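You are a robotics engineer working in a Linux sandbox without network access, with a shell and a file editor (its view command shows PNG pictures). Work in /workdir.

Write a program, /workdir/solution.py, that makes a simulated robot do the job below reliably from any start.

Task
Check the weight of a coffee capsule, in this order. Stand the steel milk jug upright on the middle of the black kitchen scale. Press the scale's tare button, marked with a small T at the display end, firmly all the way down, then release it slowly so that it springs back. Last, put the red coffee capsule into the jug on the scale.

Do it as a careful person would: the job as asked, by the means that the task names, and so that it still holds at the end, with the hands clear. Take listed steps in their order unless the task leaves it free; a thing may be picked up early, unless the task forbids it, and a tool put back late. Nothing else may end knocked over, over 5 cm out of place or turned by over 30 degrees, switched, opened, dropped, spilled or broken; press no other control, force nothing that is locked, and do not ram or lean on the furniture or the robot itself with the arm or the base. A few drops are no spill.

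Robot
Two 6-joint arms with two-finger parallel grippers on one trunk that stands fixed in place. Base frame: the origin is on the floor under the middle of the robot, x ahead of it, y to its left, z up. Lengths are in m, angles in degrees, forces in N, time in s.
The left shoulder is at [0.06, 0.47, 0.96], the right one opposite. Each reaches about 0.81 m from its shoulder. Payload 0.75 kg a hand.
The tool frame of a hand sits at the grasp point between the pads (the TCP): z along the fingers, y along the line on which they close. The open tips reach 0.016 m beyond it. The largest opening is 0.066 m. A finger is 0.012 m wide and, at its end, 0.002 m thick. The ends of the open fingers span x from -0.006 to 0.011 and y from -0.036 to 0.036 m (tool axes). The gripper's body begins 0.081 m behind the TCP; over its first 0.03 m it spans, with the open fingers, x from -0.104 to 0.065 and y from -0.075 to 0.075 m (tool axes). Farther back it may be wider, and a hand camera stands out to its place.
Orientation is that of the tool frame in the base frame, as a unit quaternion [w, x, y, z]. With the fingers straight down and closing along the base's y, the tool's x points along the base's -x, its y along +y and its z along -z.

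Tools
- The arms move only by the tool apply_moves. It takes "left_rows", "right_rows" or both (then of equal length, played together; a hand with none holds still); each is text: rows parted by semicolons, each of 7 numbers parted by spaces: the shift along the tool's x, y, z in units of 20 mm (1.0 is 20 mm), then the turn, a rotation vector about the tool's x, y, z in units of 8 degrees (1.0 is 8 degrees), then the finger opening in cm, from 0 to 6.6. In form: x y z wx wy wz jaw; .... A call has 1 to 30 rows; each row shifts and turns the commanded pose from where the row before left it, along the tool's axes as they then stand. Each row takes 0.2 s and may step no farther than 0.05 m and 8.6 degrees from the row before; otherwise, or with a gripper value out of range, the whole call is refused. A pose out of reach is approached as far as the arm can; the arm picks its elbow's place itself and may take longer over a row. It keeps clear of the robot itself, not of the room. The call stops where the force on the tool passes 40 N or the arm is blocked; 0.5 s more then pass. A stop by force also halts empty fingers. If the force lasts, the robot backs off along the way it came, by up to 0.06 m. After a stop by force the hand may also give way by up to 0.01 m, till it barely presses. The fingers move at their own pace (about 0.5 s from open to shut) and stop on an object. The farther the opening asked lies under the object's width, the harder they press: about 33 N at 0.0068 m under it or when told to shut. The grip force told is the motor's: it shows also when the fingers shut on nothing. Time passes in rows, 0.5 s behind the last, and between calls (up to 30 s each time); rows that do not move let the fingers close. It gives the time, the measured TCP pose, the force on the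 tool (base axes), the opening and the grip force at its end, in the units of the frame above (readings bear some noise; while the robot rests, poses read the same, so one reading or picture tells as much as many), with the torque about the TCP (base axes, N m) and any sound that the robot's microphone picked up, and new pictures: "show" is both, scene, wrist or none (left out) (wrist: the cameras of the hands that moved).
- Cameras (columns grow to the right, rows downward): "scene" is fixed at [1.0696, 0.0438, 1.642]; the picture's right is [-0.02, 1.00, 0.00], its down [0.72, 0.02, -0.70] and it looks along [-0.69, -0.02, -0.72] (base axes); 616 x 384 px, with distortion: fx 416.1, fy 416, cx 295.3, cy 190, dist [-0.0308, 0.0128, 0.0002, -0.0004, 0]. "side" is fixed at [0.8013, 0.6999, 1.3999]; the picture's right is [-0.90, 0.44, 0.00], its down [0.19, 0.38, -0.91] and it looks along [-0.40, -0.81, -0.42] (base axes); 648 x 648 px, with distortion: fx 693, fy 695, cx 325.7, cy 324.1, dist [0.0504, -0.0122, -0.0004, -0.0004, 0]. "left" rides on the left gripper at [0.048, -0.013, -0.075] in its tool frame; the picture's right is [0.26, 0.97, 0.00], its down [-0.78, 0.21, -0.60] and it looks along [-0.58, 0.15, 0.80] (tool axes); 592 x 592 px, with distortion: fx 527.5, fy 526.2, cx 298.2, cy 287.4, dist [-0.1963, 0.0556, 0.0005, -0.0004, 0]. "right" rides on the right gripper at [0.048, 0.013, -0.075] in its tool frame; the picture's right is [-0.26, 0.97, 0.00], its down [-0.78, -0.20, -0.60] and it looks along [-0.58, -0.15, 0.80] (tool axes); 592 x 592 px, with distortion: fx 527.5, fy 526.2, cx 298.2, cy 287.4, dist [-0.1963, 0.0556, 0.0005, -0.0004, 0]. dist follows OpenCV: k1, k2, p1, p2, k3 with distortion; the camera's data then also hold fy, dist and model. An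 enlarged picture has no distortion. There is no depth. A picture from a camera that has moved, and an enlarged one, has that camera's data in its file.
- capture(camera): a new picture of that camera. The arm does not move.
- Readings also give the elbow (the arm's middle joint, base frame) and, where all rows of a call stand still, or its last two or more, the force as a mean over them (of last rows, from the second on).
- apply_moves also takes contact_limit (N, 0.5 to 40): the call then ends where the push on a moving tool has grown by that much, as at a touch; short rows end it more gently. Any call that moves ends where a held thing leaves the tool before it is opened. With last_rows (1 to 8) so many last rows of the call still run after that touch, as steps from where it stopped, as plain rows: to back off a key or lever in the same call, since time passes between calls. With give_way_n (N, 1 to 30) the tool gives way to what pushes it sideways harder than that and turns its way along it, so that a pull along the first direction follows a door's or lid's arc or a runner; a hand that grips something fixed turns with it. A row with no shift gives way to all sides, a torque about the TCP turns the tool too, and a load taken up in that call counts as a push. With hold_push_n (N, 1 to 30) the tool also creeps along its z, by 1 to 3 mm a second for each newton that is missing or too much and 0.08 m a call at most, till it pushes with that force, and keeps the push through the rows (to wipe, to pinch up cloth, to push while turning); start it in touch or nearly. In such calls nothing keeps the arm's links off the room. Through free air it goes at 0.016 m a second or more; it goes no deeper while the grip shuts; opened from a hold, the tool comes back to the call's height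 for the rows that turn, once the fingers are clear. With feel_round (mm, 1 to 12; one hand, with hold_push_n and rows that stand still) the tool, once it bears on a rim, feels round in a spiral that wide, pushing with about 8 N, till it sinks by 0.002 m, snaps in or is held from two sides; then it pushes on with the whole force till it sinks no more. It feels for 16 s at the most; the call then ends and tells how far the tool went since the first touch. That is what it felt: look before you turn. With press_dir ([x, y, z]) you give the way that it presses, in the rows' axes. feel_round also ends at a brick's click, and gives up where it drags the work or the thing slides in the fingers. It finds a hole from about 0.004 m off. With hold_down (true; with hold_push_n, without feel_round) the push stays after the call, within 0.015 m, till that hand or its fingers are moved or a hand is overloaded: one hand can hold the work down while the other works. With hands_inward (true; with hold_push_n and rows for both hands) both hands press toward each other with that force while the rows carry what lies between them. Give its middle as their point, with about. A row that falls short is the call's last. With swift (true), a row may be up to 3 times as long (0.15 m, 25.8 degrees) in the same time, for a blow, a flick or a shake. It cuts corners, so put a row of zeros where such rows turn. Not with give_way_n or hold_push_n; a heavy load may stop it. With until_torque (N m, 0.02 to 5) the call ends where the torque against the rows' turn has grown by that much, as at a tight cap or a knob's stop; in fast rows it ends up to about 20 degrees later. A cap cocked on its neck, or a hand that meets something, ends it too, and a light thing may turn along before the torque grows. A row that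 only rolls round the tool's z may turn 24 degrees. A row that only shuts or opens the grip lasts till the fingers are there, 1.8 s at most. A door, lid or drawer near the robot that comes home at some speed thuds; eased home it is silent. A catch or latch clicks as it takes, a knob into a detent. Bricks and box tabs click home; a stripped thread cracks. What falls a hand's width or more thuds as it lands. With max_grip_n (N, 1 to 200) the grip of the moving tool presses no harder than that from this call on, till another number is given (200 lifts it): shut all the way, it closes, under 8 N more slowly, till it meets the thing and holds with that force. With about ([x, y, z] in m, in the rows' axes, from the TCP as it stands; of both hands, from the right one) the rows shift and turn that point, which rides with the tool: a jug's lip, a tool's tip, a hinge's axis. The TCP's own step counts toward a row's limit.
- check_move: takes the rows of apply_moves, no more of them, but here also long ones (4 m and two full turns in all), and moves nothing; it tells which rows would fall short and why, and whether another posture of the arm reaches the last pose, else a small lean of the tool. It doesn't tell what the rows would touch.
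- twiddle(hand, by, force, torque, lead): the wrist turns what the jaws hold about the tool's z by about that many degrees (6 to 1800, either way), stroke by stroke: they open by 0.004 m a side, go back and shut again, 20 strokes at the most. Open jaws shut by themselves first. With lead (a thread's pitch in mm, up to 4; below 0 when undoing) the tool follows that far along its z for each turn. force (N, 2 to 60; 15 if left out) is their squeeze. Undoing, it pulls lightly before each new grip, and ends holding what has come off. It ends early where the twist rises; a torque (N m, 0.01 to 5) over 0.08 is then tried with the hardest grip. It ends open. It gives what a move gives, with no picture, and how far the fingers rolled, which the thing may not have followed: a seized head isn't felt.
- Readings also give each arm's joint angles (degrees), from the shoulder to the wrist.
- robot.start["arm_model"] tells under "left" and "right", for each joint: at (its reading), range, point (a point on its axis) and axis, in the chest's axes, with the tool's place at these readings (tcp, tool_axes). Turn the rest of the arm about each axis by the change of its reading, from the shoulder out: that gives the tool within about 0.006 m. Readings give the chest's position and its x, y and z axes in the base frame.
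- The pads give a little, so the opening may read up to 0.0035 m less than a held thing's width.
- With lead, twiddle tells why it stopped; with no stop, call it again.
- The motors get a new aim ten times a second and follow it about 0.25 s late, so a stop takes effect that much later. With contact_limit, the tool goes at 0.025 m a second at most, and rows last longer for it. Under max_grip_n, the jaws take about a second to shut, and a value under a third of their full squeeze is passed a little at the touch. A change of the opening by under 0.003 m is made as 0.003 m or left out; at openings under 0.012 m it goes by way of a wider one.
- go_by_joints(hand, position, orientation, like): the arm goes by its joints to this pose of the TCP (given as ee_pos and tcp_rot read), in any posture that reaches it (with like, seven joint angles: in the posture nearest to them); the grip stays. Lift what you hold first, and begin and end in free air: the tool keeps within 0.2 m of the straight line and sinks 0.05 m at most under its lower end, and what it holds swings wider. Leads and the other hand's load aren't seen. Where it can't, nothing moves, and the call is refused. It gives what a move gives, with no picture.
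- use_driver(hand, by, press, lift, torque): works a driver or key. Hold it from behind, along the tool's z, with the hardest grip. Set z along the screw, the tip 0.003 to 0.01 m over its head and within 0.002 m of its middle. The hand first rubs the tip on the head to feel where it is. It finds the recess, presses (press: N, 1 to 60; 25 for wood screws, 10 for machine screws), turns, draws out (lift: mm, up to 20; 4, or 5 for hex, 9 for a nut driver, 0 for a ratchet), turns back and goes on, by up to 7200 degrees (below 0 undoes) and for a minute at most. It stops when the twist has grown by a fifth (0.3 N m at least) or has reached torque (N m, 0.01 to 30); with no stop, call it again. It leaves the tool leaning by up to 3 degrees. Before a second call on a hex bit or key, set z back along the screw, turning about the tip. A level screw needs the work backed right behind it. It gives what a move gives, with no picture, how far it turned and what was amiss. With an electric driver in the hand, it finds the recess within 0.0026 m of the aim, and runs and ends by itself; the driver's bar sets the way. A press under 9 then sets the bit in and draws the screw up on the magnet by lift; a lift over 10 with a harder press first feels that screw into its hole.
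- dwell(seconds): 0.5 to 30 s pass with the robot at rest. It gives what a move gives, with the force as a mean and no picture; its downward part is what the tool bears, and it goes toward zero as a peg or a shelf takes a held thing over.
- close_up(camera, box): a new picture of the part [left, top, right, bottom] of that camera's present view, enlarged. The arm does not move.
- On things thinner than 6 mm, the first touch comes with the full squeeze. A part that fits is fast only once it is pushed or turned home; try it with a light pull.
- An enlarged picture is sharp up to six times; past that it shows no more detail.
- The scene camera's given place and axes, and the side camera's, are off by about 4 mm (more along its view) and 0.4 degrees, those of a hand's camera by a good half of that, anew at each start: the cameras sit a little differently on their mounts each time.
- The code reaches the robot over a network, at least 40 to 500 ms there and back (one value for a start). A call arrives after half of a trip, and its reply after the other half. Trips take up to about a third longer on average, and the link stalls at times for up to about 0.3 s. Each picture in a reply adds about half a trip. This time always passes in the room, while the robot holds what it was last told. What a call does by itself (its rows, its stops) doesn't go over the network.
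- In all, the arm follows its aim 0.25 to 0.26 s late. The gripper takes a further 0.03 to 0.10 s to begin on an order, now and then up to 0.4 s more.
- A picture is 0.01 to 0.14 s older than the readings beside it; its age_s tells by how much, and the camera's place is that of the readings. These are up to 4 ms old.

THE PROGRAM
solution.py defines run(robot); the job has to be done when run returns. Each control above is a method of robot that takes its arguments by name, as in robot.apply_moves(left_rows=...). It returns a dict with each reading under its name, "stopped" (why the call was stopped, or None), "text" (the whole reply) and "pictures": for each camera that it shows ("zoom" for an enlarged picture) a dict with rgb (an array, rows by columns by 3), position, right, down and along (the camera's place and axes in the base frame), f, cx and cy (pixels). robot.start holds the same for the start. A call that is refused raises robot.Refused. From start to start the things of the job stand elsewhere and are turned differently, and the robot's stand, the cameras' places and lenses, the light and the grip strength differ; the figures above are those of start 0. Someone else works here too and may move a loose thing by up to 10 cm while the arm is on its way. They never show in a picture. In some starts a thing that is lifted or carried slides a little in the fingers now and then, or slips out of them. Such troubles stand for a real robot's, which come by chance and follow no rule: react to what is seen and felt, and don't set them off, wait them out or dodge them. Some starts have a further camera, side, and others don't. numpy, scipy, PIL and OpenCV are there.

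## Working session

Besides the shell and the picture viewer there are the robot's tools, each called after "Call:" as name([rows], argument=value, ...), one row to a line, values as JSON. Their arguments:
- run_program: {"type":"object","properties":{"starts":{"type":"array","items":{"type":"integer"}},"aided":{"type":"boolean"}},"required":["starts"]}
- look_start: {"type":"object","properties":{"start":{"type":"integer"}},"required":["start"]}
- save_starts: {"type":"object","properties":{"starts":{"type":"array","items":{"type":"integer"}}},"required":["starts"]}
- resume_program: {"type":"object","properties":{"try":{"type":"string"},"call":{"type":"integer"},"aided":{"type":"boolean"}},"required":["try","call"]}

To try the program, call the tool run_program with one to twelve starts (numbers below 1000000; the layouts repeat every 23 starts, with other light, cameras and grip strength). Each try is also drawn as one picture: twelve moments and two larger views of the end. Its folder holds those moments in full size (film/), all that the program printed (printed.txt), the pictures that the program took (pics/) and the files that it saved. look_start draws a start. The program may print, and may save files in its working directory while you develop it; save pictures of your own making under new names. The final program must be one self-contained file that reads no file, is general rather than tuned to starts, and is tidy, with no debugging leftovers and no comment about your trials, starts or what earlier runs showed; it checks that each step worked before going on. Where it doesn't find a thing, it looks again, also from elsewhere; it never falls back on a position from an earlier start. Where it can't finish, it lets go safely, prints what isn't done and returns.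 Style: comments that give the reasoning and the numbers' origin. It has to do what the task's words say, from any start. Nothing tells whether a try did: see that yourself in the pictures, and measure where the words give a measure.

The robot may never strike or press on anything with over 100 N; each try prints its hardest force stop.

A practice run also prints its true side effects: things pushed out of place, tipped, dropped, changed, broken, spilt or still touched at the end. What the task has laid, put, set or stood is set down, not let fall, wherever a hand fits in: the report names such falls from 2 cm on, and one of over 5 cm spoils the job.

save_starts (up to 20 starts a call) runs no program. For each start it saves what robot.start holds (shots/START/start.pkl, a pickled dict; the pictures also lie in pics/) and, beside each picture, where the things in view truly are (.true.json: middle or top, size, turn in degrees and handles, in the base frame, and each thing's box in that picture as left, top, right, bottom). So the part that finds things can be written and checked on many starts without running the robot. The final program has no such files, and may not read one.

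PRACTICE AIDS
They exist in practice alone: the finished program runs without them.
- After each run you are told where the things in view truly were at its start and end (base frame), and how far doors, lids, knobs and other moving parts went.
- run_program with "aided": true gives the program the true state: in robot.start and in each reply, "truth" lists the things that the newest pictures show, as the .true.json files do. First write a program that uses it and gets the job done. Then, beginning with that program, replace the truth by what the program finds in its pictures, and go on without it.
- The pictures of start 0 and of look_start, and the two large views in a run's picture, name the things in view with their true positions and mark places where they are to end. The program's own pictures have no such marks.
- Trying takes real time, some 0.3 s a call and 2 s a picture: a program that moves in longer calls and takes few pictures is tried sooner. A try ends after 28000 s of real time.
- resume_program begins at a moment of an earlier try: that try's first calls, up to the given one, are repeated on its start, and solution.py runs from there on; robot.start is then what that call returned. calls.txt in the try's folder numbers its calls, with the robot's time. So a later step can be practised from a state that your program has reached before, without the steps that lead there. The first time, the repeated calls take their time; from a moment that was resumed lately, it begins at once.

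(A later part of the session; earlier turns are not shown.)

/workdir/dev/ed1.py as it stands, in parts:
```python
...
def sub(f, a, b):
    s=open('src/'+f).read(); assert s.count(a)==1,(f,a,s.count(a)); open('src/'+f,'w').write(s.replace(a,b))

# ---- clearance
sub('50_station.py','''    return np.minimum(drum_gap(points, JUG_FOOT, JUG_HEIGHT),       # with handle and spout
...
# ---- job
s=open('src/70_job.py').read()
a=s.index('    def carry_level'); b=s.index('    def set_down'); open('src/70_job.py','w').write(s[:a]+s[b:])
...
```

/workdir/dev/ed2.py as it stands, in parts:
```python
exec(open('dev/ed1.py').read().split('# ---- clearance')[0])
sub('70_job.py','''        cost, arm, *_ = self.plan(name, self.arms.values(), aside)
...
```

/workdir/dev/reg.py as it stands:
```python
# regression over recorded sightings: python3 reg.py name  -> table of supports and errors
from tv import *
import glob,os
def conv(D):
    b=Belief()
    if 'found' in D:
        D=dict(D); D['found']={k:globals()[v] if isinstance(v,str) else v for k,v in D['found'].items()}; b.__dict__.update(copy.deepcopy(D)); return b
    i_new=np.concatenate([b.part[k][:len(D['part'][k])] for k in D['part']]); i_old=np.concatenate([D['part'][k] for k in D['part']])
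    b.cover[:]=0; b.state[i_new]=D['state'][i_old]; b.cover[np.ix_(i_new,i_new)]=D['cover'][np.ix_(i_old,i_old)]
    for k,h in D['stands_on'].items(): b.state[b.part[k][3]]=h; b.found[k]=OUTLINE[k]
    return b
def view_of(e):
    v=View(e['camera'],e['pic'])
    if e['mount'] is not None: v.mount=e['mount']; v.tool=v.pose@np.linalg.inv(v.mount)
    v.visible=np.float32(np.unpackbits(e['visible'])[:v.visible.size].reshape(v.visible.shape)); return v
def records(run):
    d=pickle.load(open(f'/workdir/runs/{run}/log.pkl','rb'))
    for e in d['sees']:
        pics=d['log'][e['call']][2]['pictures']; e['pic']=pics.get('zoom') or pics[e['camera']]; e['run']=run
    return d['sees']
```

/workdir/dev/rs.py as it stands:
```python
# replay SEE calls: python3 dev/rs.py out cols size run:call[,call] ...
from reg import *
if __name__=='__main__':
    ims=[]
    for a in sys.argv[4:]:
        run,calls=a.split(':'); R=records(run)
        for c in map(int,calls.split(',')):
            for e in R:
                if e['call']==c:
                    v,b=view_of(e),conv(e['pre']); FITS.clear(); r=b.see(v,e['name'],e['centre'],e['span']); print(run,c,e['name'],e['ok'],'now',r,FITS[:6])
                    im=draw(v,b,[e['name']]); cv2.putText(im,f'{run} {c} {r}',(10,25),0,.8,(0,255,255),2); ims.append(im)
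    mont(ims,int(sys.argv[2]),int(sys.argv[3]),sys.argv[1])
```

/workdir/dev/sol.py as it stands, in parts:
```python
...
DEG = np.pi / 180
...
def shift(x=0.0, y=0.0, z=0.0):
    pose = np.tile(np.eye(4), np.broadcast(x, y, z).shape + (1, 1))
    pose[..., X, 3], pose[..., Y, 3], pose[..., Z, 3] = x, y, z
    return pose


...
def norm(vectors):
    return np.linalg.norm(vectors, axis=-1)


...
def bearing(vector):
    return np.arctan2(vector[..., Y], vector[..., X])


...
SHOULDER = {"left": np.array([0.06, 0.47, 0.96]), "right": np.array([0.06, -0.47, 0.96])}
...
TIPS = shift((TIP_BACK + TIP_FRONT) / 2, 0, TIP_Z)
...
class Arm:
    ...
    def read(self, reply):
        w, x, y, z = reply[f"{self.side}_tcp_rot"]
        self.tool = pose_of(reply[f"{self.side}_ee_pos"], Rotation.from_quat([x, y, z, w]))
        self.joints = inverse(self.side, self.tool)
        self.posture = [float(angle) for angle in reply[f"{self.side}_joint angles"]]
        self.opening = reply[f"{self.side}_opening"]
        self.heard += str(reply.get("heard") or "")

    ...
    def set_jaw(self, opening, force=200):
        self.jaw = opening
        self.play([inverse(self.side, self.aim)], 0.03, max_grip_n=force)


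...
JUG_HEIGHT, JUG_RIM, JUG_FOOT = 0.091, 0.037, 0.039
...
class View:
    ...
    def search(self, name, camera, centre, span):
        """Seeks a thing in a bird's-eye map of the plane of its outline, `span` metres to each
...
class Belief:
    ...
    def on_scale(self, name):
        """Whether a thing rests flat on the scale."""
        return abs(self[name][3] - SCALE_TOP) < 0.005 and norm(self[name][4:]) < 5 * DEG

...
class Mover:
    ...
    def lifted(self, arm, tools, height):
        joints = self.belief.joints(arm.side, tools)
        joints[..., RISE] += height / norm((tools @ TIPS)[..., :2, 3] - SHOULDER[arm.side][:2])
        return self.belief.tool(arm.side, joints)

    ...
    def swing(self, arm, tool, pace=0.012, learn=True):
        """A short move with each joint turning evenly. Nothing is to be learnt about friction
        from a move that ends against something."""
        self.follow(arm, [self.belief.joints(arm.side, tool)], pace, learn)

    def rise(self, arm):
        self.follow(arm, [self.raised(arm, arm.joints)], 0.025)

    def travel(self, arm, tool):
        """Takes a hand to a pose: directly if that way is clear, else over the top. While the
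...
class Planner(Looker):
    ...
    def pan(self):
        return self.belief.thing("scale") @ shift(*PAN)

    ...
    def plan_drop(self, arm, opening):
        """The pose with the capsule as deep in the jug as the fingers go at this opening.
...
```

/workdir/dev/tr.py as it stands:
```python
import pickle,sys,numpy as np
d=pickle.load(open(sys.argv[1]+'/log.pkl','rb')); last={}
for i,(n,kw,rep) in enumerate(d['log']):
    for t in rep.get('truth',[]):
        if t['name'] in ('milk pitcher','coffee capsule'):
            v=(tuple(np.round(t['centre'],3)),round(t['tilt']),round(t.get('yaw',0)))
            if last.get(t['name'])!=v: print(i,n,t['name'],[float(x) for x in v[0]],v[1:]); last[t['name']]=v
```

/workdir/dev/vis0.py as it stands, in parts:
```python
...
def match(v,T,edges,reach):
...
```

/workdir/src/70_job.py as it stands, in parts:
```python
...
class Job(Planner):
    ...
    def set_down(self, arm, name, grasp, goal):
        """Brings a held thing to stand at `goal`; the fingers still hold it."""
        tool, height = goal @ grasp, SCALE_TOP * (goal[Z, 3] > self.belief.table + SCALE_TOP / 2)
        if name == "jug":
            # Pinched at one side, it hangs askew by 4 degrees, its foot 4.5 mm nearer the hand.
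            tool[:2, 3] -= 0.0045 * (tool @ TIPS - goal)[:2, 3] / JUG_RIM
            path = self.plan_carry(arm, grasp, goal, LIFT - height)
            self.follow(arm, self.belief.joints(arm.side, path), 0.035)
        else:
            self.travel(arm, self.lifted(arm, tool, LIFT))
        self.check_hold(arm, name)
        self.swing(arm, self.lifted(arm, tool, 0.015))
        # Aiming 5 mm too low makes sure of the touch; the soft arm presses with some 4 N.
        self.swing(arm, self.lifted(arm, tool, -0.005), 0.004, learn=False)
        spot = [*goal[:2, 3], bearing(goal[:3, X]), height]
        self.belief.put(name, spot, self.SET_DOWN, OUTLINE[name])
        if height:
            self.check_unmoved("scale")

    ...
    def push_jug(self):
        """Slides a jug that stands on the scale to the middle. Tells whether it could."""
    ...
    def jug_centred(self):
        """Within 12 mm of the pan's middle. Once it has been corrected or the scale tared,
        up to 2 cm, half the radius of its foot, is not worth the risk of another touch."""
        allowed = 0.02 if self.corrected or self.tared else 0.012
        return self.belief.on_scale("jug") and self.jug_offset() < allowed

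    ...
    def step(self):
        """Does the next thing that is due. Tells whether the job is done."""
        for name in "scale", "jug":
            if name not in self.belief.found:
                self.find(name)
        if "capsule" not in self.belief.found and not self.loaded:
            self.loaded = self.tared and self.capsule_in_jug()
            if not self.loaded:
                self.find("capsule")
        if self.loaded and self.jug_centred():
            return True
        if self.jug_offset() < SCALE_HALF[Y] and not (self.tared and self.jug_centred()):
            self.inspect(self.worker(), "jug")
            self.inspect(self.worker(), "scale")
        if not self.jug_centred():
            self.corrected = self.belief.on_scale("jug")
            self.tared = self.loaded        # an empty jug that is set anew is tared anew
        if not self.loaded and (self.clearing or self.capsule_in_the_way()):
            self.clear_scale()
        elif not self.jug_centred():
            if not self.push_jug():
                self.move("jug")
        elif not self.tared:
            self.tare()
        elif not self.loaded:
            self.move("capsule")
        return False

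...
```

```bash
cd /workdir && cat > dev/c3.py <<'E'
import glob,re,numpy as np
rows=[]
for f in sorted(glob.glob('runs/0*/debug.txt')):
    if not 23<=int(f[5:8]) or f[5:8]=='027': continue
    L=open(f).read().split('\n'); plan=None; g=None
    for i,l in enumerate(L):
        m=re.match(r'PLAN #\d+ jug c(\S+) (\w+) lean(\d+) bend(\d+) roll(\S+) gap \S+ -> \[\s*(\S+)\s+(\S+)\s+(\S+)\s*\]',l)
        if m: plan=m
        if l.startswith('GRASP') and 'jug' in l: g=(plan,float(l.split()[-1]))
        if l.startswith('TROUBLE') or l.startswith('PLAN_PUSH'): g=None
        m=re.search(r'SEE left jug (there|moved).*chg \[\s*(\S+)\s+(\S+)\s+(\S+?)\s*\]',l)
        if m and g and float(g[0][8])>910:
            p=np.array([float(g[0][6]),float(g[0][7])]); u=p-[60,470]; u/=np.linalg.norm(u); o=np.array([float(m[2]),float(m[3])])
            rows.append([int(g[0][3]),g[1],o@u,u[0]*o[1]-u[1]*o[0],np.linalg.norm(p-[60,470])]); g=None
rows=np.array(rows); np.set_printoptions(precision=1,suppress=True,linewidth=160)
for lean in np.unique(rows[:,0]):
    r=rows[rows[:,0]==lean]; print(lean,len(r),'out',np.round(r[:,2]),'side',np.round(r[:,3]))
print(np.corrcoef(rows.T)[2])
E
python3 dev/c3.py; sed -n '/#20 t/,/TARE/p' runs/031_start234/debug.txt | cut -c1-150; python3 dev/tr.py runs/031_start234 | head; grep "PLAN #" runs/031_start234/debug.txt | head -3
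```

```text
7.0 1 out [2.] side [2.]
10.0 3 out [2. 1. 1.] side [-4. -2. -0.]
20.0 10 out [ 3.  4.  5.  3.  2.  1.  2.  1.  2. 11.] side [-2.  3.  0.  0.  1.  1.  1. -1.  0. -4.]
25.0 7 out [3. 8. 3. 2. 4. 4. 7.] side [ 1. -2.  1.  3.  1. -1. -0.]
30.0 11 out [1. 5. 2. 7. 3. 6. 1. 2. 3. 2. 1.] side [-1.  0. -1. -2.  1. -2. -1. -1.  2.  1.  0.]
35.0 11 out [ 1.  3. 13.  0.  3.  1. -1.  9.  4.  2.  2.] side [-2.  1.  6.  1. -0.  2. -1.  1.  0. -0. -1.]
40.0 18 out [-2. -4. -1.  4.  1. -1.  2.  1.  5.  4.  1.  8.  0.  1. -0.  2.  3. -0.] side [ 2.  0. -1.  2.  2.  1.  3.  1. -1.  1.  3. -3.  1. -1.  2.  1. -1.  1.]
45.0 14 out [ 7.  0.  7.  3. -2.  0.  3. 10.  6. -3.  2.  2.  6.  1.] side [-4. -1. -7. -4. -1.  0.  2. -3. -3. -1.  2.  1. -3. -2.]
50.0 6 out [10. 13.  5.  5. -0. 12.] side [-4. -6. -4. -4.  1. -4.]
[ 0.1  0.1  1.  -0.4 -0. ]
  #20 t31 left to [ 383.   19. 1031.] miss [ 0.8  0.2 -7.5] bend 59 open 2.9 F [7.9, -10.6, -4.6]
PLAN_CARRY #20 n14 aside 0..45 capsule gap 26 bend 46
  #21 t35 left to [ 569.  199. 1031.] miss [ 3.4 -1.5  1. ] bend 44 open 2.9 F [-23.9, 10.6, -12.6]
  #22 t36 left to [ 574.  201. 1009.] miss [ 1.5 -0.4  2.5] bend 45 open 2.9 F [5.3, -3.7, 5.3]
  #23 t38 left to [575. 201. 989.] miss [-1.4 -0.8  8.9] bend 46 open 2.9 F [-6.8, 3.4, 4.4]
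 #24 SEE scene scale there 0.98/0.6  chg [-0.2 -0.1 -0. ] err [-2.5  1.7  0. ]  table 897.2
  #26 t42 left to [ 561.  212. 1035.] miss [0.9 1.8 3.7] bend 43 open 36.0 F [-2.3, 0.3, -10.4]
  #27 t43 left to [ 557.  216. 1068.] miss [-1.7  0.2  7.7] bend 43 open 36.0 F [19.8, -9.1, 7.5]
  #28 t44 left to [ 526.  243. 1096.] miss [ 1.  -2.1 -1.6] bend 39 open 36.0 F [0.8, 0.5, -8.2]
 #30 SEE left jug there 0.11/1.0 0.70/1.0 0.14/1.0 ..29 max 0.73/1.0  chg [ 8.1 -8.1 -1.9] err [-4.3  4.6  3.2] (0.963, 0) table 898.1
  #31 t48 left to [ 434.  264. 1116.] miss [ 0.3 -0.9 -0.7] bend 51 open 65.9 F [18.6, -9.4, 11.2]
 #32 SEE left scale there 0.99/0.9  chg [ 0.1 -0.1  0. ] err [-2.9  3.2  0.1]  table 898.2
TARE off [  9.1 -11.3] true [ 10.2 -12.4]
0 start milk pitcher [0.398, 0.062, 0.945] (0, 137)
0 start coffee capsule [0.503, 0.085, 0.913] (0, -62)
19 apply_moves milk pitcher [0.397, 0.059, 0.946] (0, 136)
20 apply_moves milk pitcher [0.399, 0.058, 0.99] (10, 137)
21 apply_moves milk pitcher [0.587, 0.231, 0.999] (13, 135)
22 apply_moves milk pitcher [0.59, 0.235, 0.978] (12, 135)
23 apply_moves milk pitcher [0.588, 0.236, 0.966] (10, 135)
25 apply_moves milk pitcher [0.593, 0.231, 0.963] (0, 130)
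53 apply_moves coffee capsule [0.457, 0.096, 0.913] (0, -58)
54 capture coffee capsule [0.434, 0.1, 0.913] (0, -60)
PLAN #10 jug c0.7 left lean20 bend58 roll-14 gap 48 -> [593.4 229.9 912.6] yaw 135
PLAN #14 jug c0.3 left lean20 bend58 roll-16 gap 48 -> [591.9 230.2 914. ] yaw 135
PLAN #48 capsule c0.6 left lean20 bend48 roll47 gap 24 -> jug
```

```bash
cd /workdir && cat > dev/ed3.py <<'E'
exec(open('dev/ed1.py').read().split('# ---- clearance')[0])
sub('70_job.py','''        if not self.jug_centred():
            self.corrected = self.belief.on_scale("jug")
''','''        centred = self.jug_centred()
        if not centred:
            self.corrected = self.belief.on_scale("jug")
''')
sub('70_job.py','''        elif not self.jug_centred():
            if not self.push_jug():
''','''        elif not centred:
            if not self.push_jug():
''')
sub('70_job.py','''            # Pinched at one side, it hangs askew by 4 degrees, its foot 4.5 mm nearer the hand.
            tool[:2, 3] -= 0.0045 * (tool @ TIPS - goal)[:2, 3] / JUG_RIM
''','''            # Pinched at one side, it hangs askew by 4 degrees: its foot comes down 4.5 mm
            # toward that side, and 3 mm farther along the hand's heading.
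            tool[:2, 3] += 0.0035 * tool[:2, X] - 0.0045 * (tool @ TIPS - goal)[:2, 3] / JUG_RIM
''')
E
python3 dev/ed3.py; cat > dev/beside.py <<'E'


# ================= development only: let the capsule go beside the jug once
_put = Job.put_into_jug; DROPPED = []
def put_into_jug(s, arm):
    if DROPPED: return _put(s, arm)
    DROPPED.append(1)
    rng = np.random.default_rng(int(s.robot.start['pictures']['scene']['rgb'].sum()))
    tool = s.plan_drop(arm, arm.opening + .008); s.rise(arm)
    out = bearing(s.pan()[:3, 3] - SHOULDER[arm.side]); a = out + rng.uniform(-150, 150) * DEG; r = rng.uniform(.06, .075)
    t = s.lifted(arm, shift(r * np.cos(a), r * np.sin(a), 0) @ tool, .035)
    print('DROP at', round((a - out) / DEG), round(r * 1000))
    s.travel(arm, s.lifted(arm, t, .03)); s.swing(arm, t)
    arm.set_jaw(arm.opening + .012); s.rise(arm)
Job.put_into_jug = put_into_jug
E
dev/build.sh dev/dbg.py dev/beside.py; python3 -c "import solution"
```

```text
(no output)
```

Call:
run_program(starts=[236,237,238,239,240,241,242,243], aided=true)

```text
start 236: the program ran to its end; ended at 148 s after 105 calls; force stops 0; side effects: none; picture: runs/032_start236/film.png
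truly, at the start (base frame, m): milk pitcher middle [0.355, 0.006, 0.945], turned -36.0 degrees; kitchen scale pan top [0.537, 0.28, 0.918], turned -90.0 degrees; kitchen scale tare button middle [0.433, 0.225, 0.919], slid to -0.0 (shut 0.0, open 0.002); coffee capsule middle [0.531, 0.138, 0.913], turned -20.0 degrees; kitchen scale middle [0.519, 0.28, 0.909], turned -90.0 degrees
truly, at the end (base frame, m): milk pitcher middle [0.551, 0.269, 0.963], turned -30.0 degrees; kitchen scale pan top [0.537, 0.28, 0.918], turned -90.0 degrees; kitchen scale tare button middle [0.433, 0.225, 0.919], slid to -0.0 (shut 0.0, open 0.002); coffee capsule middle [0.544, 0.271, 0.935], turned 55.0 degrees; kitchen scale middle [0.519, 0.28, 0.909], turned -90.0 degrees
truly, parts that move: kitchen scale tare button slides from 0 (shut) to 2 (open) mm: -0 at the start, -0 to 2 on the way, -0 at the end
DROP at 61 63
Done.

start 237: the program ran to its end; ended at 509 s after 312 calls; force stops 0; side effects: none; picture: runs/032_start237/film.png
truly, at the start (base frame, m): milk pitcher middle [0.362, -0.122, 0.945], turned 136.0 degrees; kitchen scale pan top [0.628, 0.117, 0.918], turned -90.0 degrees; kitchen scale tare button middle [0.524, 0.062, 0.919], slid to -0.0 (shut 0.0, open 0.002); coffee capsule middle [0.45, 0.063, 0.913], turned 159.0 degrees; teaspoon middle [0.62, -0.38, 0.907], turned -6.0 degrees; kitchen scale middle [0.61, 0.117, 0.909], turned -90.0 degrees
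truly, at the end (base frame, m): milk pitcher middle [0.617, 0.128, 0.963], turned 149.0 degrees; kitchen scale pan top [0.628, 0.117, 0.918], turned -90.0 degrees; kitchen scale tare button middle [0.524, 0.062, 0.919], slid to -0.0 (shut 0.0, open 0.002); coffee capsule middle [0.481, 0.093, 0.923], turned 98.0 degrees; teaspoon middle [0.62, -0.38, 0.907], turned -6.0 degrees
truly, parts that move: kitchen scale tare button slides from 0 (shut) to 2 (open) mm: -0 at the start, -0 to 2 on the way, -0 at the end
Trouble: the left arm stopped in row 7 (left hand): the held thing left the tool; the commanded pose is now the measured one.
Trouble: the left arm stopped in row 4 (left hand): the held thing left the tool; the commanded pose is now the measured one.
Trouble: the left arm stopped in row 2 (left hand): the held thing left the tool; the commanded pose is now the measured one.
Trouble: the hand's camera does not find the capsule where it was thought to be.
Trouble: the capsule is no longer in front of the hand.
Trouble: the hand's camera does not find the capsule where it was thought to be.
Trouble: the capsule is no longer in front of the hand.
Trouble: the capsule is no longer in front of the hand.
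Trouble: the capsule is no longer in front of the hand.
Trouble: the capsule is no longer in front of the hand.
Trouble: the capsule is no longer in front of the hand.
Not done: the capsule is not in the jug.

start 238: the program ran to its end; ended at 133 s after 87 calls; force stops 0; side effects: none; picture: runs/032_start238/film.png
truly, at the start (base frame, m): milk pitcher middle [0.427, -0.088, 0.945], turned 69.0 degrees; kitchen scale pan top [0.685, 0.18, 0.918], turned -90.0 degrees; kitchen scale tare button middle [0.581, 0.125, 0.919], slid to -0.0 (shut 0.0, open 0.002); coffee capsule middle [0.656, 0.035, 0.913], turned -68.0 degrees
truly, at the end (base frame, m): milk pitcher middle [0.692, 0.191, 0.963], turned 82.0 degrees; kitchen scale pan top [0.685, 0.18, 0.918], turned -90.0 degrees; kitchen scale tare button middle [0.581, 0.125, 0.919], slid to -0.0 (shut 0.0, open 0.002); coffee capsule middle [0.668, 0.12, 0.931], turned -60.0 degrees
truly, parts that move: kitchen scale tare button slides from 0 (shut) to 2 (open) mm: -0 at the start, -0 to 2 on the way, -0 at the end
Trouble: the capsule has been moved.
DROP at -83 60
Done.

start 239: the program ran to its end; ended at 239 s after 134 calls; force stops 0; side effects: none; picture: runs/032_start239/film.png
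truly, at the start (base frame, m): milk pitcher middle [0.311, -0.12, 0.945], turned 6.0 degrees; kitchen scale pan top [0.487, 0.08, 0.918], turned -90.0 degrees; kitchen scale tare button middle [0.383, 0.025, 0.919], slid to -0.0 (shut 0.0, open 0.002); coffee capsule middle [0.312, -0.021, 0.913], turned 47.0 degrees; saucer middle [0.479, -0.22, 0.91], turned -90.0 degrees; kitchen scale middle [0.469, 0.08, 0.909], turned -90.0 degrees
truly, at the end (base frame, m): milk pitcher middle [0.497, 0.063, 0.963], turned -56.0 degrees; kitchen scale pan top [0.487, 0.08, 0.918], turned -90.0 degrees; kitchen scale tare button middle [0.383, 0.025, 0.919], slid to -0.0 (shut 0.0, open 0.002); coffee capsule middle [0.485, 0.083, 0.935], turned 160.0 degrees; saucer middle [0.479, -0.22, 0.91], turned -90.0 degrees; teaspoon middle [0.62, -0.38, 0.907], turned -6.0 degrees
truly, parts that move: kitchen scale tare button slides from 0 (shut) to 2 (open) mm: -0 at the start, -0 to 2 on the way, -0 at the end
Trouble: the jug has been moved.
DROP at 113 72
Done.

start 240: the program ran to its end; ended at 276 s after 172 calls; force stops 0; side effects: none; picture: runs/032_start240/film.png
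truly, at the start (base frame, m): milk pitcher middle [0.361, 0.011, 0.945], turned 167.0 degrees; kitchen scale pan top [0.562, 0.18, 0.918], turned -90.0 degrees; kitchen scale tare button middle [0.458, 0.125, 0.919], slid to -0.0 (shut 0.0, open 0.002); coffee capsule middle [0.58, 0.056, 0.913], turned -58.0 degrees; kitchen scale middle [0.544, 0.18, 0.909], turned -90.0 degrees
truly, at the end (base frame, m): milk pitcher middle [0.553, 0.194, 0.963], turned 136.0 degrees; kitchen scale pan top [0.562, 0.18, 0.918], turned -90.0 degrees; kitchen scale tare button middle [0.458, 0.125, 0.919], slid to -0.0 (shut 0.0, open 0.002); coffee capsule middle [0.817, 0.014, 0.913], turned -148.0 degrees
truly, parts that move: kitchen scale tare button slides from 0 (shut) to 2 (open) mm: -0 at the start, -0 to 2 on the way, -0 at the end
Trouble: the jug has been moved.
Trouble: the left arm stopped in row 5 (left hand): the held thing left the tool; the commanded pose is now the measured one.
Trouble: the hand's camera does not find the capsule where it was thought to be.
Trouble: the hand's camera does not find the capsule where it was thought to be.
Trouble: the hand's camera does not find the capsule where it was thought to be.
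Trouble: the hand's camera does not find the capsule where it was thought to be.
Trouble: the hand's camera does not find the capsule where it was thought to be.
Trouble: the hand's camera does not find the capsule where it was thought to be.
Not done: the capsule is not in the jug.

start 241: the program ran to its end; ended at 203 s after 117 calls; force stops 8, the hardest at 40 N; side effects: none; picture: runs/032_start241/film.png
truly, at the start (base frame, m): milk pitcher middle [0.299, -0.134, 0.945], turned 124.0 degrees; kitchen scale pan top [0.523, 0.08, 0.918], turned -90.0 degrees; kitchen scale tare button middle [0.419, 0.025, 0.919], slid to -0.0 (shut 0.0, open 0.002); coffee capsule middle [0.519, -0.098, 0.913], turned 15.0 degrees; saucer middle [0.515, -0.22, 0.91], turned -90.0 degrees; kitchen scale middle [0.505, 0.08, 0.909], turned -90.0 degrees
truly, at the end (base frame, m): milk pitcher middle [0.516, 0.096, 0.963], turned 120.0 degrees; kitchen scale pan top [0.523, 0.08, 0.918], turned -90.0 degrees; kitchen scale tare button middle [0.419, 0.025, 0.919], slid to -0.0 (shut 0.0, open 0.002); coffee capsule middle [0.525, 0.08, 0.935], turned 17.0 degrees; saucer middle [0.515, -0.22, 0.91], turned -90.0 degrees; teaspoon middle [0.62, -0.38, 0.907], turned -6.0 degrees
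truly, parts that move: kitchen scale tare button slides from 0 (shut) to 2 (open) mm: -0 at the start, -0 to 2 on the way, -0 at the end
DROP at -26 67
Trouble: the left arm cannot reach that far.
Done.

start 242: the program ran to its end; ended at 190 s after 117 calls; force stops 0; side effects: none; picture: runs/032_start242/film.png
truly, at the start (base frame, m): milk pitcher middle [0.459, -0.115, 0.945], turned 146.0 degrees; kitchen scale pan top [0.692, 0.18, 0.918], turned -90.0 degrees; kitchen scale tare button middle [0.588, 0.125, 0.919], slid to -0.0 (shut 0.0, open 0.002); coffee capsule middle [0.506, 0.001, 0.913], turned 61.0 degrees
truly, at the end (base frame, m): milk pitcher middle [0.686, 0.193, 0.963], turned 115.0 degrees; kitchen scale pan top [0.692, 0.18, 0.918], turned -90.0 degrees; kitchen scale tare button middle [0.588, 0.125, 0.919], slid to -0.0 (shut 0.0, open 0.002); coffee capsule middle [0.698, 0.166, 0.936], turned 96.0 degrees
truly, parts that move: kitchen scale tare button slides from 0 (shut) to 2 (open) mm: -0 at the start, -0 to 2 on the way, -0 at the end
DROP at -39 67
Trouble: the left arm cannot reach that far.
Done.

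start 243: the program ran to its end; ended at 161 s after 96 calls; force stops 0; side effects: none; picture: runs/032_start243/film.png
truly, at the start (base frame, m): milk pitcher middle [0.363, 0.065, 0.945], turned 26.0 degrees; kitchen scale pan top [0.628, 0.245, 0.918], turned -90.0 degrees; kitchen scale tare button middle [0.524, 0.19, 0.919], slid to -0.0 (shut 0.0, open 0.002); coffee capsule middle [0.508, 0.034, 0.913], turned 56.0 degrees; kitchen scale middle [0.61, 0.245, 0.909], turned -90.0 degrees
truly, at the end (base frame, m): milk pitcher middle [0.645, 0.252, 0.963], turned 17.0 degrees; kitchen scale pan top [0.628, 0.245, 0.918], turned -90.0 degrees; kitchen scale tare button middle [0.524, 0.19, 0.919], slid to -0.0 (shut 0.0, open 0.002); coffee capsule middle [0.615, 0.251, 0.935], turned 83.0 degrees
truly, parts that move: kitchen scale tare button slides from 0 (shut) to 2 (open) mm: -0 at the start, -0 to 2 on the way, -0 at the end
DROP at -25 72
Trouble: the left arm cannot reach that far.
Done.
```

```bash
cd /workdir && python3 dev/tr.py runs/032_start240 | tail -22; grep -B12 -A3 "STOP" runs/032_start240/debug.txt | cut -c1-150; echo; python3 dev/tr.py runs/032_start237 | grep coff; grep -E "PLAN_CARRY|STOP" runs/032_start237/debug.txt | cut -c1-100;  grep -E "SEE.*capsule|PLAN #.*caps" runs/032_start237/debug.txt | cut -c1-170 | head -24
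```

```text
0 start milk pitcher [0.361, 0.011, 0.945] (0, 167)
0 start coffee capsule [0.58, 0.056, 0.913] (0, -58)
15 apply_moves milk pitcher [0.38, 0.083, 0.945] (0, 165)
29 apply_moves milk pitcher [0.382, 0.082, 0.945] (0, 163)
30 apply_moves milk pitcher [0.38, 0.07, 0.967] (17, 163)
31 apply_moves milk pitcher [0.538, 0.189, 0.971] (13, 135)
32 apply_moves milk pitcher [0.548, 0.197, 0.963] (0, 135)
33 apply_moves milk pitcher [0.553, 0.194, 0.964] (0, 136)
35 apply_moves milk pitcher [0.553, 0.194, 0.963] (0, 136)
69 apply_moves coffee capsule [0.579, 0.057, 0.959] (4, -58)
70 apply_moves coffee capsule [0.82, 0.012, 0.917] (155, -145)
71 go_by_joints coffee capsule [0.817, 0.014, 0.913] (180, -148)
  #59 t108 left to [ 497.  204. 1094.] miss [ 0.5  1.3 -6.9] bend 43 open 65.8 F [-19.4, 10.7, -11.1]
 #60 SEE left jug there 0.69/1.0  chg [0.2 0.1 0.1] err [-3.6  3.3  3.3] (0.963, 0) table 896.2
  #61 t111 left to [526.  67. 969.] miss [ 0.4  0.7 -0.2] bend 33 open 65.8 F [-10.5, 11.1, -1.0]
 #62 SEE left capsule there 0.82/1.0  chg [-0.7  0.5 -0.3] err [-2.7  2.5  4.7] (0.913, 0) table 895.9
PLAN #62 capsule c3.7 left lean45 bend38 roll-70 gap 3 -> jug
  #63 t113 left to [547.  51. 946.] miss [-2.6  3.5 -9.9] bend 45 open 65.8 F [3.4, -5.2, 4.3]
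 #64 SEE left capsule there 0.62/1.0 0.67/1.0 0.21/1.0 ..22 max 0.67/1.0  chg [-0.7  0.2 -0.3] err [-3.4  2.7  4.5] (0.913, 0) table 896.4
  #66 t118 left to [581.  53. 910.] miss [-0.9  2.2 -2.5] bend 39 open 45.8 F [-18.5, 19.2, -0.2]
  #67 t119 left to [581.  53. 910.] miss [ 0.4  0.1 -0.9] bend 38 open 45.8 F [-18.9, 21.6, -1.1]
GRASP #68 capsule opening 27.3
  #69 t123 left to [583.  52. 965.] miss [-1.6  2.1 -9.6] bend 40 open 27.3 F [5.1, -4.8, -6.3]
PLAN_DROP #69 lean25 bend52 roll-2
  STOP 70 stopped in row 5 (left hand): the held thing left the tool; the commanded pose is now the measured one
  SOUND 70 thud
  #71 t126 left to [ 575.   61. 1070.] miss [-0.9 -0.   2.4] bend 39 open 0.0 F [13.4, -15.5, 5.0]
TROUBLE the left arm stopped in row 5 (left hand): the held thing left the tool; the commanded pose is now the measured one

0 start coffee capsule [0.45, 0.063, 0.913] (0, 159)
78 apply_moves coffee capsule [0.45, 0.065, 0.914] (0, 159)
79 apply_moves coffee capsule [0.451, 0.062, 0.97] (6, 159)
80 apply_moves coffee capsule [0.478, 0.091, 0.913] (0, 104)
100 apply_moves coffee capsule [0.478, 0.091, 0.914] (0, 104)
101 apply_moves coffee capsule [0.481, 0.091, 0.968] (5, 104)
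102 apply_moves coffee capsule [0.481, 0.093, 0.923] (58, 98)
  STOP 20 stopped in row 7 (left hand): the held thing left the tool; the commanded pose is now the 
PLAN_CARRY #38 n19 aside -29..0 capsule gap 55 bend 30
  STOP 80 stopped in row 4 (left hand): the held thing left the tool; the commanded pose is now the 
  STOP 102 stopped in row 2 (left hand): the held thing left the tool; the commanded pose is now the
 #8 SEE scene capsule moved 0.81/1.0 0.13/1.0 0.00/0.0 ..21 max 1.00/1.0 capsu z11 tilt0 chg [456.7  61.9  -3.9] err [ 6.7 -1.1 -3.9] (0.913, 0) table 898.2
PLAN #67 capsule c0.6 left lean15 bend46 roll-37 gap 18 -> jug
 #71 SEE left capsule there 0.17/1.0 0.87/1.0 0.89/1.0  chg [-4.7 11.7  5.5] err [-0.1  0.6  2.1] (0.913, 0) table 898.8
PLAN #71 capsule c0.2 left lean15 bend51 roll-43 gap 24 -> jug
 #73 SEE left capsule there 0.96/1.0  chg [-0.1 -0.   0.1] err [-0.2  0.6  2.1] (0.913, 0) table 898.7
 #88 SEE scene capsule moved 0.62/1.0 0.00/0.0 0.10/1.0 ..22 max 0.85/1.0 capsu z11 tilt1 chg [33.2 15.8  2.3] err [  4.9 -11.7   4.4] (0.913, 0) table 898.7
PLAN #90 capsule c3.9 left lean45 bend69 roll-84 gap 3 -> jug
 #94 SEE left capsule there 0.11/1.0 0.91/1.0 0.89/1.0  chg [-4.7 13.1 -6.4] err [ 0.2  1.4 -2. ] (0.913, 0) table 898.8
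PLAN #94 capsule c1.5 left lean21 bend57 roll-49 gap 9 -> jug
 #96 SEE left capsule there 0.90/1.0  chg [ 0.  -0.1 -0.1] err [ 0.2  1.2 -2.1] (0.913, 0) table 898.5
 #110 SEE scene capsule None 0.27/1.0 0.19/1.0 0.00/0.0 ..21 max 0.39/1.0  chg [0. 0. 0.] err [-2.9 -0.8 -2. ] (0.923, 58) table 898.5
 #111 SEE scene capsule None 0.27/1.0 0.21/1.0 0.10/1.0 ..21 max 0.38/1.0  chg [0. 0. 0.] err [-2.9 -0.8 -2. ] (0.923, 58) table 898.5
 #112 SEE scene capsule None 0.29/1.0 0.13/1.0 0.00/0.0 ..21 max 0.40/1.0  chg [0. 0. 0.] err [-2.9 -0.8 -2. ] (0.923, 58) table 898.5
 #114 SEE side capsule None 0.21/1.0 0.12/1.0 0.13/1.0  chg [0. 0. 0.] err [-2.9 -0.8 -2. ] (0.923, 58) table 898.5
 #115 SEE side capsule None 0.21/1.0 0.17/1.0  chg [0. 0. 0.] err [-2.9 -0.8 -2. ] (0.923, 58) table 898.5
 #116 SEE side capsule None 0.21/1.0 0.12/1.0  chg [0. 0. 0.] err [-2.9 -0.8 -2. ] (0.923, 58) table 898.5
 #118 SEE left capsule moved 0.49/1.0 0.62/1.0 0.39/1.0 ..19 max 0.69/1.0 lying z0 tilt0 chg [ 17.4  -4.  -36. ] err [ 14.5  -4.8 -38. ] (0.923, 58) table 898.6
PLAN #121 capsule c9.8 left lean20 bend48 roll-51 gap -2 -> jug
 #125 SEE left capsule None 0.40/1.0 0.26/1.0 0.45/1.0 ..21 max 0.67/1.0  chg [0. 0. 0.] err [ 14.7  -4.7 -38. ] (0.923, 58) table 898.7
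 #127 SEE left capsule there 0.60/1.0 0.41/1.0 0.57/1.0 ..21 max 0.73/1.0  chg [-0.5  0.   0.1] err [ 14.3  -4.7 -37.9] (0.923, 58) table 898.9
 #129 SEE left capsule None 0.38/1.0 0.33/1.0 0.50/1.0 ..21 max 0.52/1.0  chg [0. 0. 0.] err [ 14.3  -4.7 -37.9] (0.923, 58) table 898.9
 #131 SEE left capsule there 0.65/1.0 0.37/1.0 0.53/1.0 ..21 max 0.73/1.0  chg [-0.1  0.   0. ] err [ 14.2  -4.7 -37.9] (0.923, 58) table 899.0
 #133 SEE left capsule None 0.44/1.0 0.26/1.0 0.45/1.0 ..21 max 0.52/1.0  chg [0. 0. 0.] err [ 14.2  -4.7 -37.9] (0.923, 58) table 899.0
 #135 SEE left capsule there 0.62/1.0 0.37/1.0 0.59/1.0 ..20 max 0.69/1.0  chg [-0.1  0.  -0.1] err [ 14.1  -4.7 -38. ] (0.923, 58) table 899.1
```

```bash
cd /workdir && tail -14 runs/032_start238/debug.txt | cut -c1-170; ls runs/032_start238/pics | tail -8; grep -c "passed its" runs/032_start241/debug.txt; grep -B2 "passed its" runs/032_start241/debug.txt | grep -v STOP | cut -c1-140 | head -12; grep "PLAN #.*caps" runs/032_start241/debug.txt
```

```text
  #74 t117 left to [ 676.  129. 1069.] miss [0.2 1.4 2.7] bend 39 open 26.9 F [27.0, -14.7, 5.1]
  #75 t118 left to [ 680.  127. 1040.] miss [-0.5  2.  -0.1] bend 41 open 26.6 F [1.9, -2.3, 6.0]
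  SOUND 76 thud
  #77 t120 left to [ 676.  130. 1062.] miss [0.3 2.8 2.7] bend 41 open 38.6 F [11.3, -4.0, -4.6]
  #78 t121 left to [ 677.  133. 1065.] miss [-0.4  0.1  1. ] bend 41 open 38.6 F [27.1, -14.5, 4.8]
  #79 t125 left to [ 513.  206. 1016.] miss [-3.5 -1.6 -1. ] bend 43 open 38.6 F [-1.3, 0.3, 4.7]
 #81 SEE left scale there 0.78/0.7 0.76/0.7 0.12/0.7 ..9 max 0.78/0.7  chg [ 0.1  0.1 -0. ] err [ 7.6  0.8 -0. ]  table 899.0
READ_DISPLAY #81 weight
  #82 t128 left to [ 599.  208. 1060.] miss [-3.1 -1.7  5. ] bend 45 open 65.8 F [23.3, -11.5, 7.8]
 #83 SEE left jug there 0.83/1.0  chg [ 0.2  0.  -0.1] err [ 6.4  0.8 -2.1] (0.963, 0) table 898.9
 #83 SEE left capsule None 0.00/0.0 0.57/0.4  chg [0. 0. 0.] err [ -7.8 -83.9  -4.3] (0.931, 0) table 898.9
  #84 t132 left to [ 291.  462. 1151.] miss [-1.9 -6.4  2.2] bend 78 open 65.8 F [10.8, -1.5, 7.3]
 #86 SEE scene capsule None 0.26/0.7 0.17/0.7 0.53/0.8 ..19 max 0.55/0.7  chg [0. 0. 0.] err [ -7.8 -83.9  -4.3] (0.931, 0) table 898.9
END clock 132.0 calls 88
099_left.json
099_left.png
102_scene.json
102_scene.png
103_zoom.json
103_zoom.png
104_side.json
104_side.png
8
  #59 t112 left to [523. -98. 918.] miss [ 0.8  0.3 -0.3] bend 27 open 45.9 F [-23.3, 29.0, -2.3]
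GRASP #60 capsule opening 26.5
  #62 t118 left to [523. -99. 973.] miss [  1.    0.5 -30.8] bend 27 open 26.5 F [19.1, -21.4, 3.3]
--
  #65 t122 left to [523. -99. 973.] miss [-3.  -1.5 -9.3] bend 27 open 26.5 F [12.9, -18.5, -2.0]
PLAN_DROP #65 lean30 bend51 roll-1
  #67 t124 left to [ 516.  -95. 1066.] miss [  3.9  -4.5 -73.9] bend 27 open 26.5 F [5.8, -7.3, -1.3]
  #69 t127 left to [ 516.  -95. 1066.] miss [-1.2 -3.6  8.1] bend 26 open 26.5 F [12.3, -15.1, 4.6]
  #70 t128 left to [ 516.  -95. 1066.] miss [ 0.1 -1.4  4.4] bend 26 open 26.5 F [16.2, -20.3, 2.5]
--
  #75 t136 left to [523. -99. 933.] miss [ 0.4  0.5 -0.1] bend 27 open 26.5 F [-16.8, 20.8, -0.6]
  #76 t138 left to [523. -98. 913.] miss [ 0.9 -1.9  4.9] bend 26 open 26.5 F [-15.2, 19.9, -0.5]
PLAN #50 capsule c3.3 left lean45 bend26 roll-8 gap 11 -> jug
PLAN #54 capsule c2.8 left lean45 bend27 roll-9 gap 11 -> jug
PLAN #86 capsule c3.2 left lean45 bend27 roll-11 gap 11 -> jug
PLAN #91 capsule c2.8 left lean45 bend27 roll-12 gap 11 -> jug
```

```bash
cd /workdir && PYTHONPATH=$PYTHONPATH:dev OMP_NUM_THREADS=1 timeout 300 python3 dev/rs.py dev/m0.png 3 420 032_start237:110,118,125,127 032_start238:86 2>&1 | cut -c1-150
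cat > dev/mkreplay.py <<'E'
import pickle,sys
d=pickle.load(open(f'runs/{sys.argv[1]}/log.pkl','rb')); a,b,F=int(sys.argv[2]),int(sys.argv[3]),float(sys.argv[4])
calls=[(n,dict(kw)) for n,kw,rep in d['log'][a:b+1]]
for n,kw in calls:
    if 'max_grip_n' in kw: kw['max_grip_n']=F
open('solution.py','w').write(f'''CALLS={calls!r}
def run(robot):
    for n,kw in CALLS+[('dwell',dict(seconds=1))]:
        r=getattr(robot,n)(**kw)
        print(n,r['clock'],r.get('stopped'),r['left_ee_pos'],r['left_opening'],r['left_gripper_force'],[(t['centre'],t['tilt']) for t in r.get('truth',[]) if 'caps' in t['name']])
''')
E
python3 dev/mkreplay.py 032_start240 68 70 8; cut -c1-300 solution.py
```

```text
032_start237 110 capsule None now None [(0.27, 1.0), (0.19, 1.0), (0.0, 0.0), (0.06, 1.0), (0.19, 1.0), (0.19, 1.0)]
032_start237 118 capsule moved now moved [(0.49, 1.0), (0.62, 1.0), (0.39, 1.0), (0.31, 1.0), (0.38, 1.0), (0.38, 1.0)]
032_start237 125 capsule None now None [(0.4, 1.0), (0.26, 1.0), (0.45, 1.0), (0.28, 1.0), (0.12, 1.0), (0.23, 1.0)]
032_start237 127 capsule there now there [(0.6, 1.0), (0.41, 1.0), (0.57, 1.0), (0.4, 1.0), (0.25, 1.0), (0.31, 1.0)]
032_start238 86 capsule None now None [(0.26, 0.71), (0.17, 0.73), (0.53, 0.78), (0.55, 0.73), (0.29, 0.83), (0.42, 0.75)]
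CALLS=[('apply_moves', {'left_rows': '0.00000 0.00000 -0.00000 -0.00000 0.00000 -0.00000 0.00000', 'max_grip_n': 8.0}), ('apply_moves', {'left_rows': '-0.36396 0.00962 -0.38408 0.04326 -0.05770 -0.05152 0.00000;-0.36256 0.01179 -0.38407 0.04325 -0.05762 -0.05163 0.00000;-0.39172 -0.05035 -0.38439 0.
def run(robot):
    for n,kw in CALLS+[('dwell',dict(seconds=1))]:
        r=getattr(robot,n)(**kw)
        print(n,r['clock'],r.get('stopped'),r['left_ee_pos'],r['left_opening'],r['left_gripper_force'],[(t['centre'],t['tilt']) for t in r.get('truth',[]) if 'caps' in t['name']])
```

View /workdir/dev/m0.png

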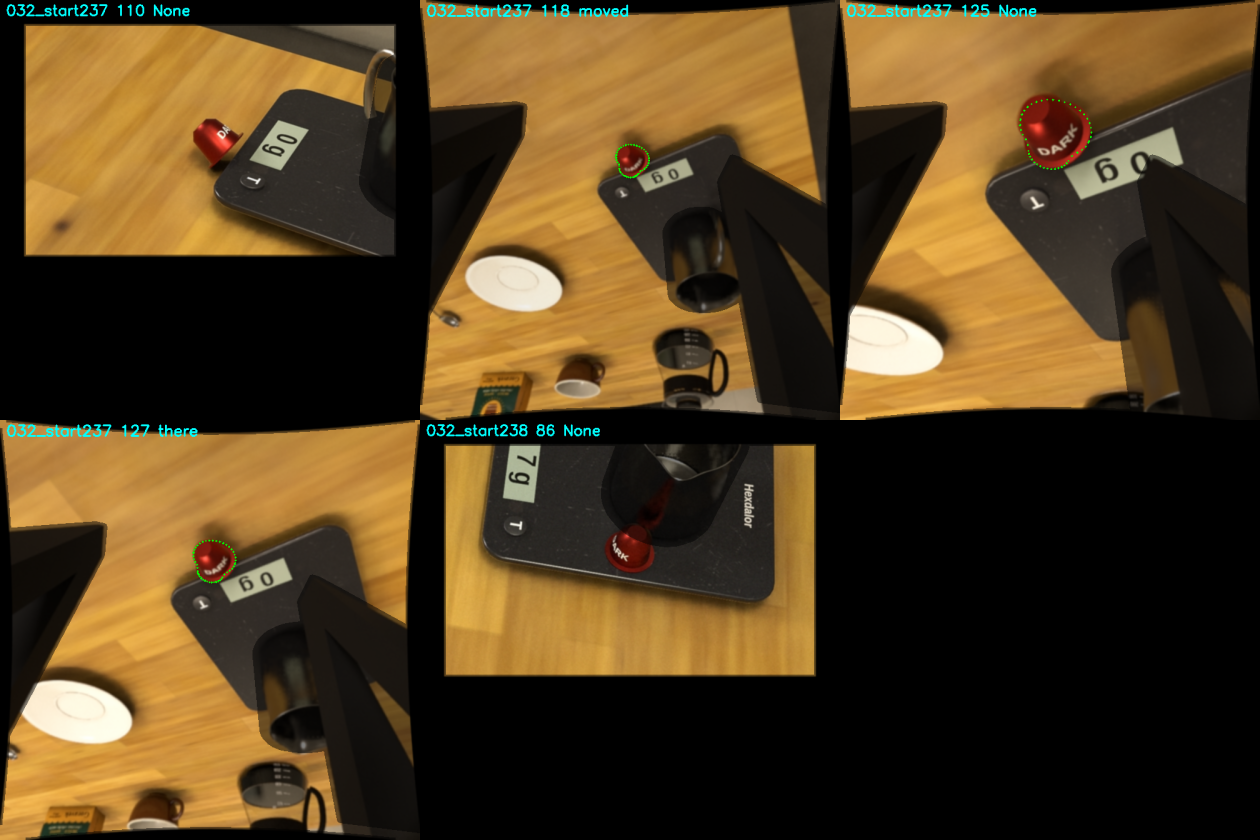

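Call:
resume_program(try="032_start240", call=67, aided=true)

```text
start 240: the program ran to its end; ended at 127 s after 4 calls; force stops 0; side effects: none; picture: runs/033_start240/film.png
truly, at the start (base frame, m): milk pitcher middle [0.361, 0.011, 0.945], turned 167.0 degrees; kitchen scale pan top [0.562, 0.18, 0.918], turned -90.0 degrees; kitchen scale tare button middle [0.458, 0.125, 0.919], slid to -0.0 (shut 0.0, open 0.002); coffee capsule middle [0.58, 0.056, 0.913], turned -58.0 degrees; kitchen scale middle [0.544, 0.18, 0.909], turned -90.0 degrees
truly, at the end (base frame, m): milk pitcher middle [0.553, 0.194, 0.963], turned 136.0 degrees; kitchen scale pan top [0.562, 0.18, 0.918], turned -90.0 degrees; kitchen scale tare button middle [0.458, 0.125, 0.919], slid to -0.0 (shut 0.0, open 0.002); coffee capsule middle [0.873, -0.002, 0.913], turned -55.0 degrees; kitchen scale middle [0.544, 0.18, 0.909], turned -90.0 degrees; saucer middle [0.554, -0.12, 0.91], turned -90.0 degrees; teaspoon middle [0.67, -0.28, 0.907], turned -6.0 degrees; coffee server middle [0.982, 0.094, 0.96], turned -86.0 degrees
truly, parts that move: kitchen scale tare button slides from 0 (shut) to 2 (open) mm: -0 at the start, -0 to 2 on the way, -0 at the end
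apply_moves 121.1 None [0.5735, 0.0532, 0.9227] 0.0273 6.8 [([0.58, 0.056, 0.913], 0)]
apply_moves 123.2 None [0.5724, 0.0546, 0.9711] 0.0273 7.4 [([0.579, 0.057, 0.961], 4)]
apply_moves 125.5 stopped in row 5 (left hand): the held thing left the tool; the commanded pose is now the measured one [0.5635, 0.0617, 1.083] 0.0136 0.0 [([0.873, -0.002, 0.913], 0)]
dwell 127.2 None [0.5631, 0.0621, 1.0817] 0.0 8.8 [([0.873, -0.002, 0.913], 0)]
```

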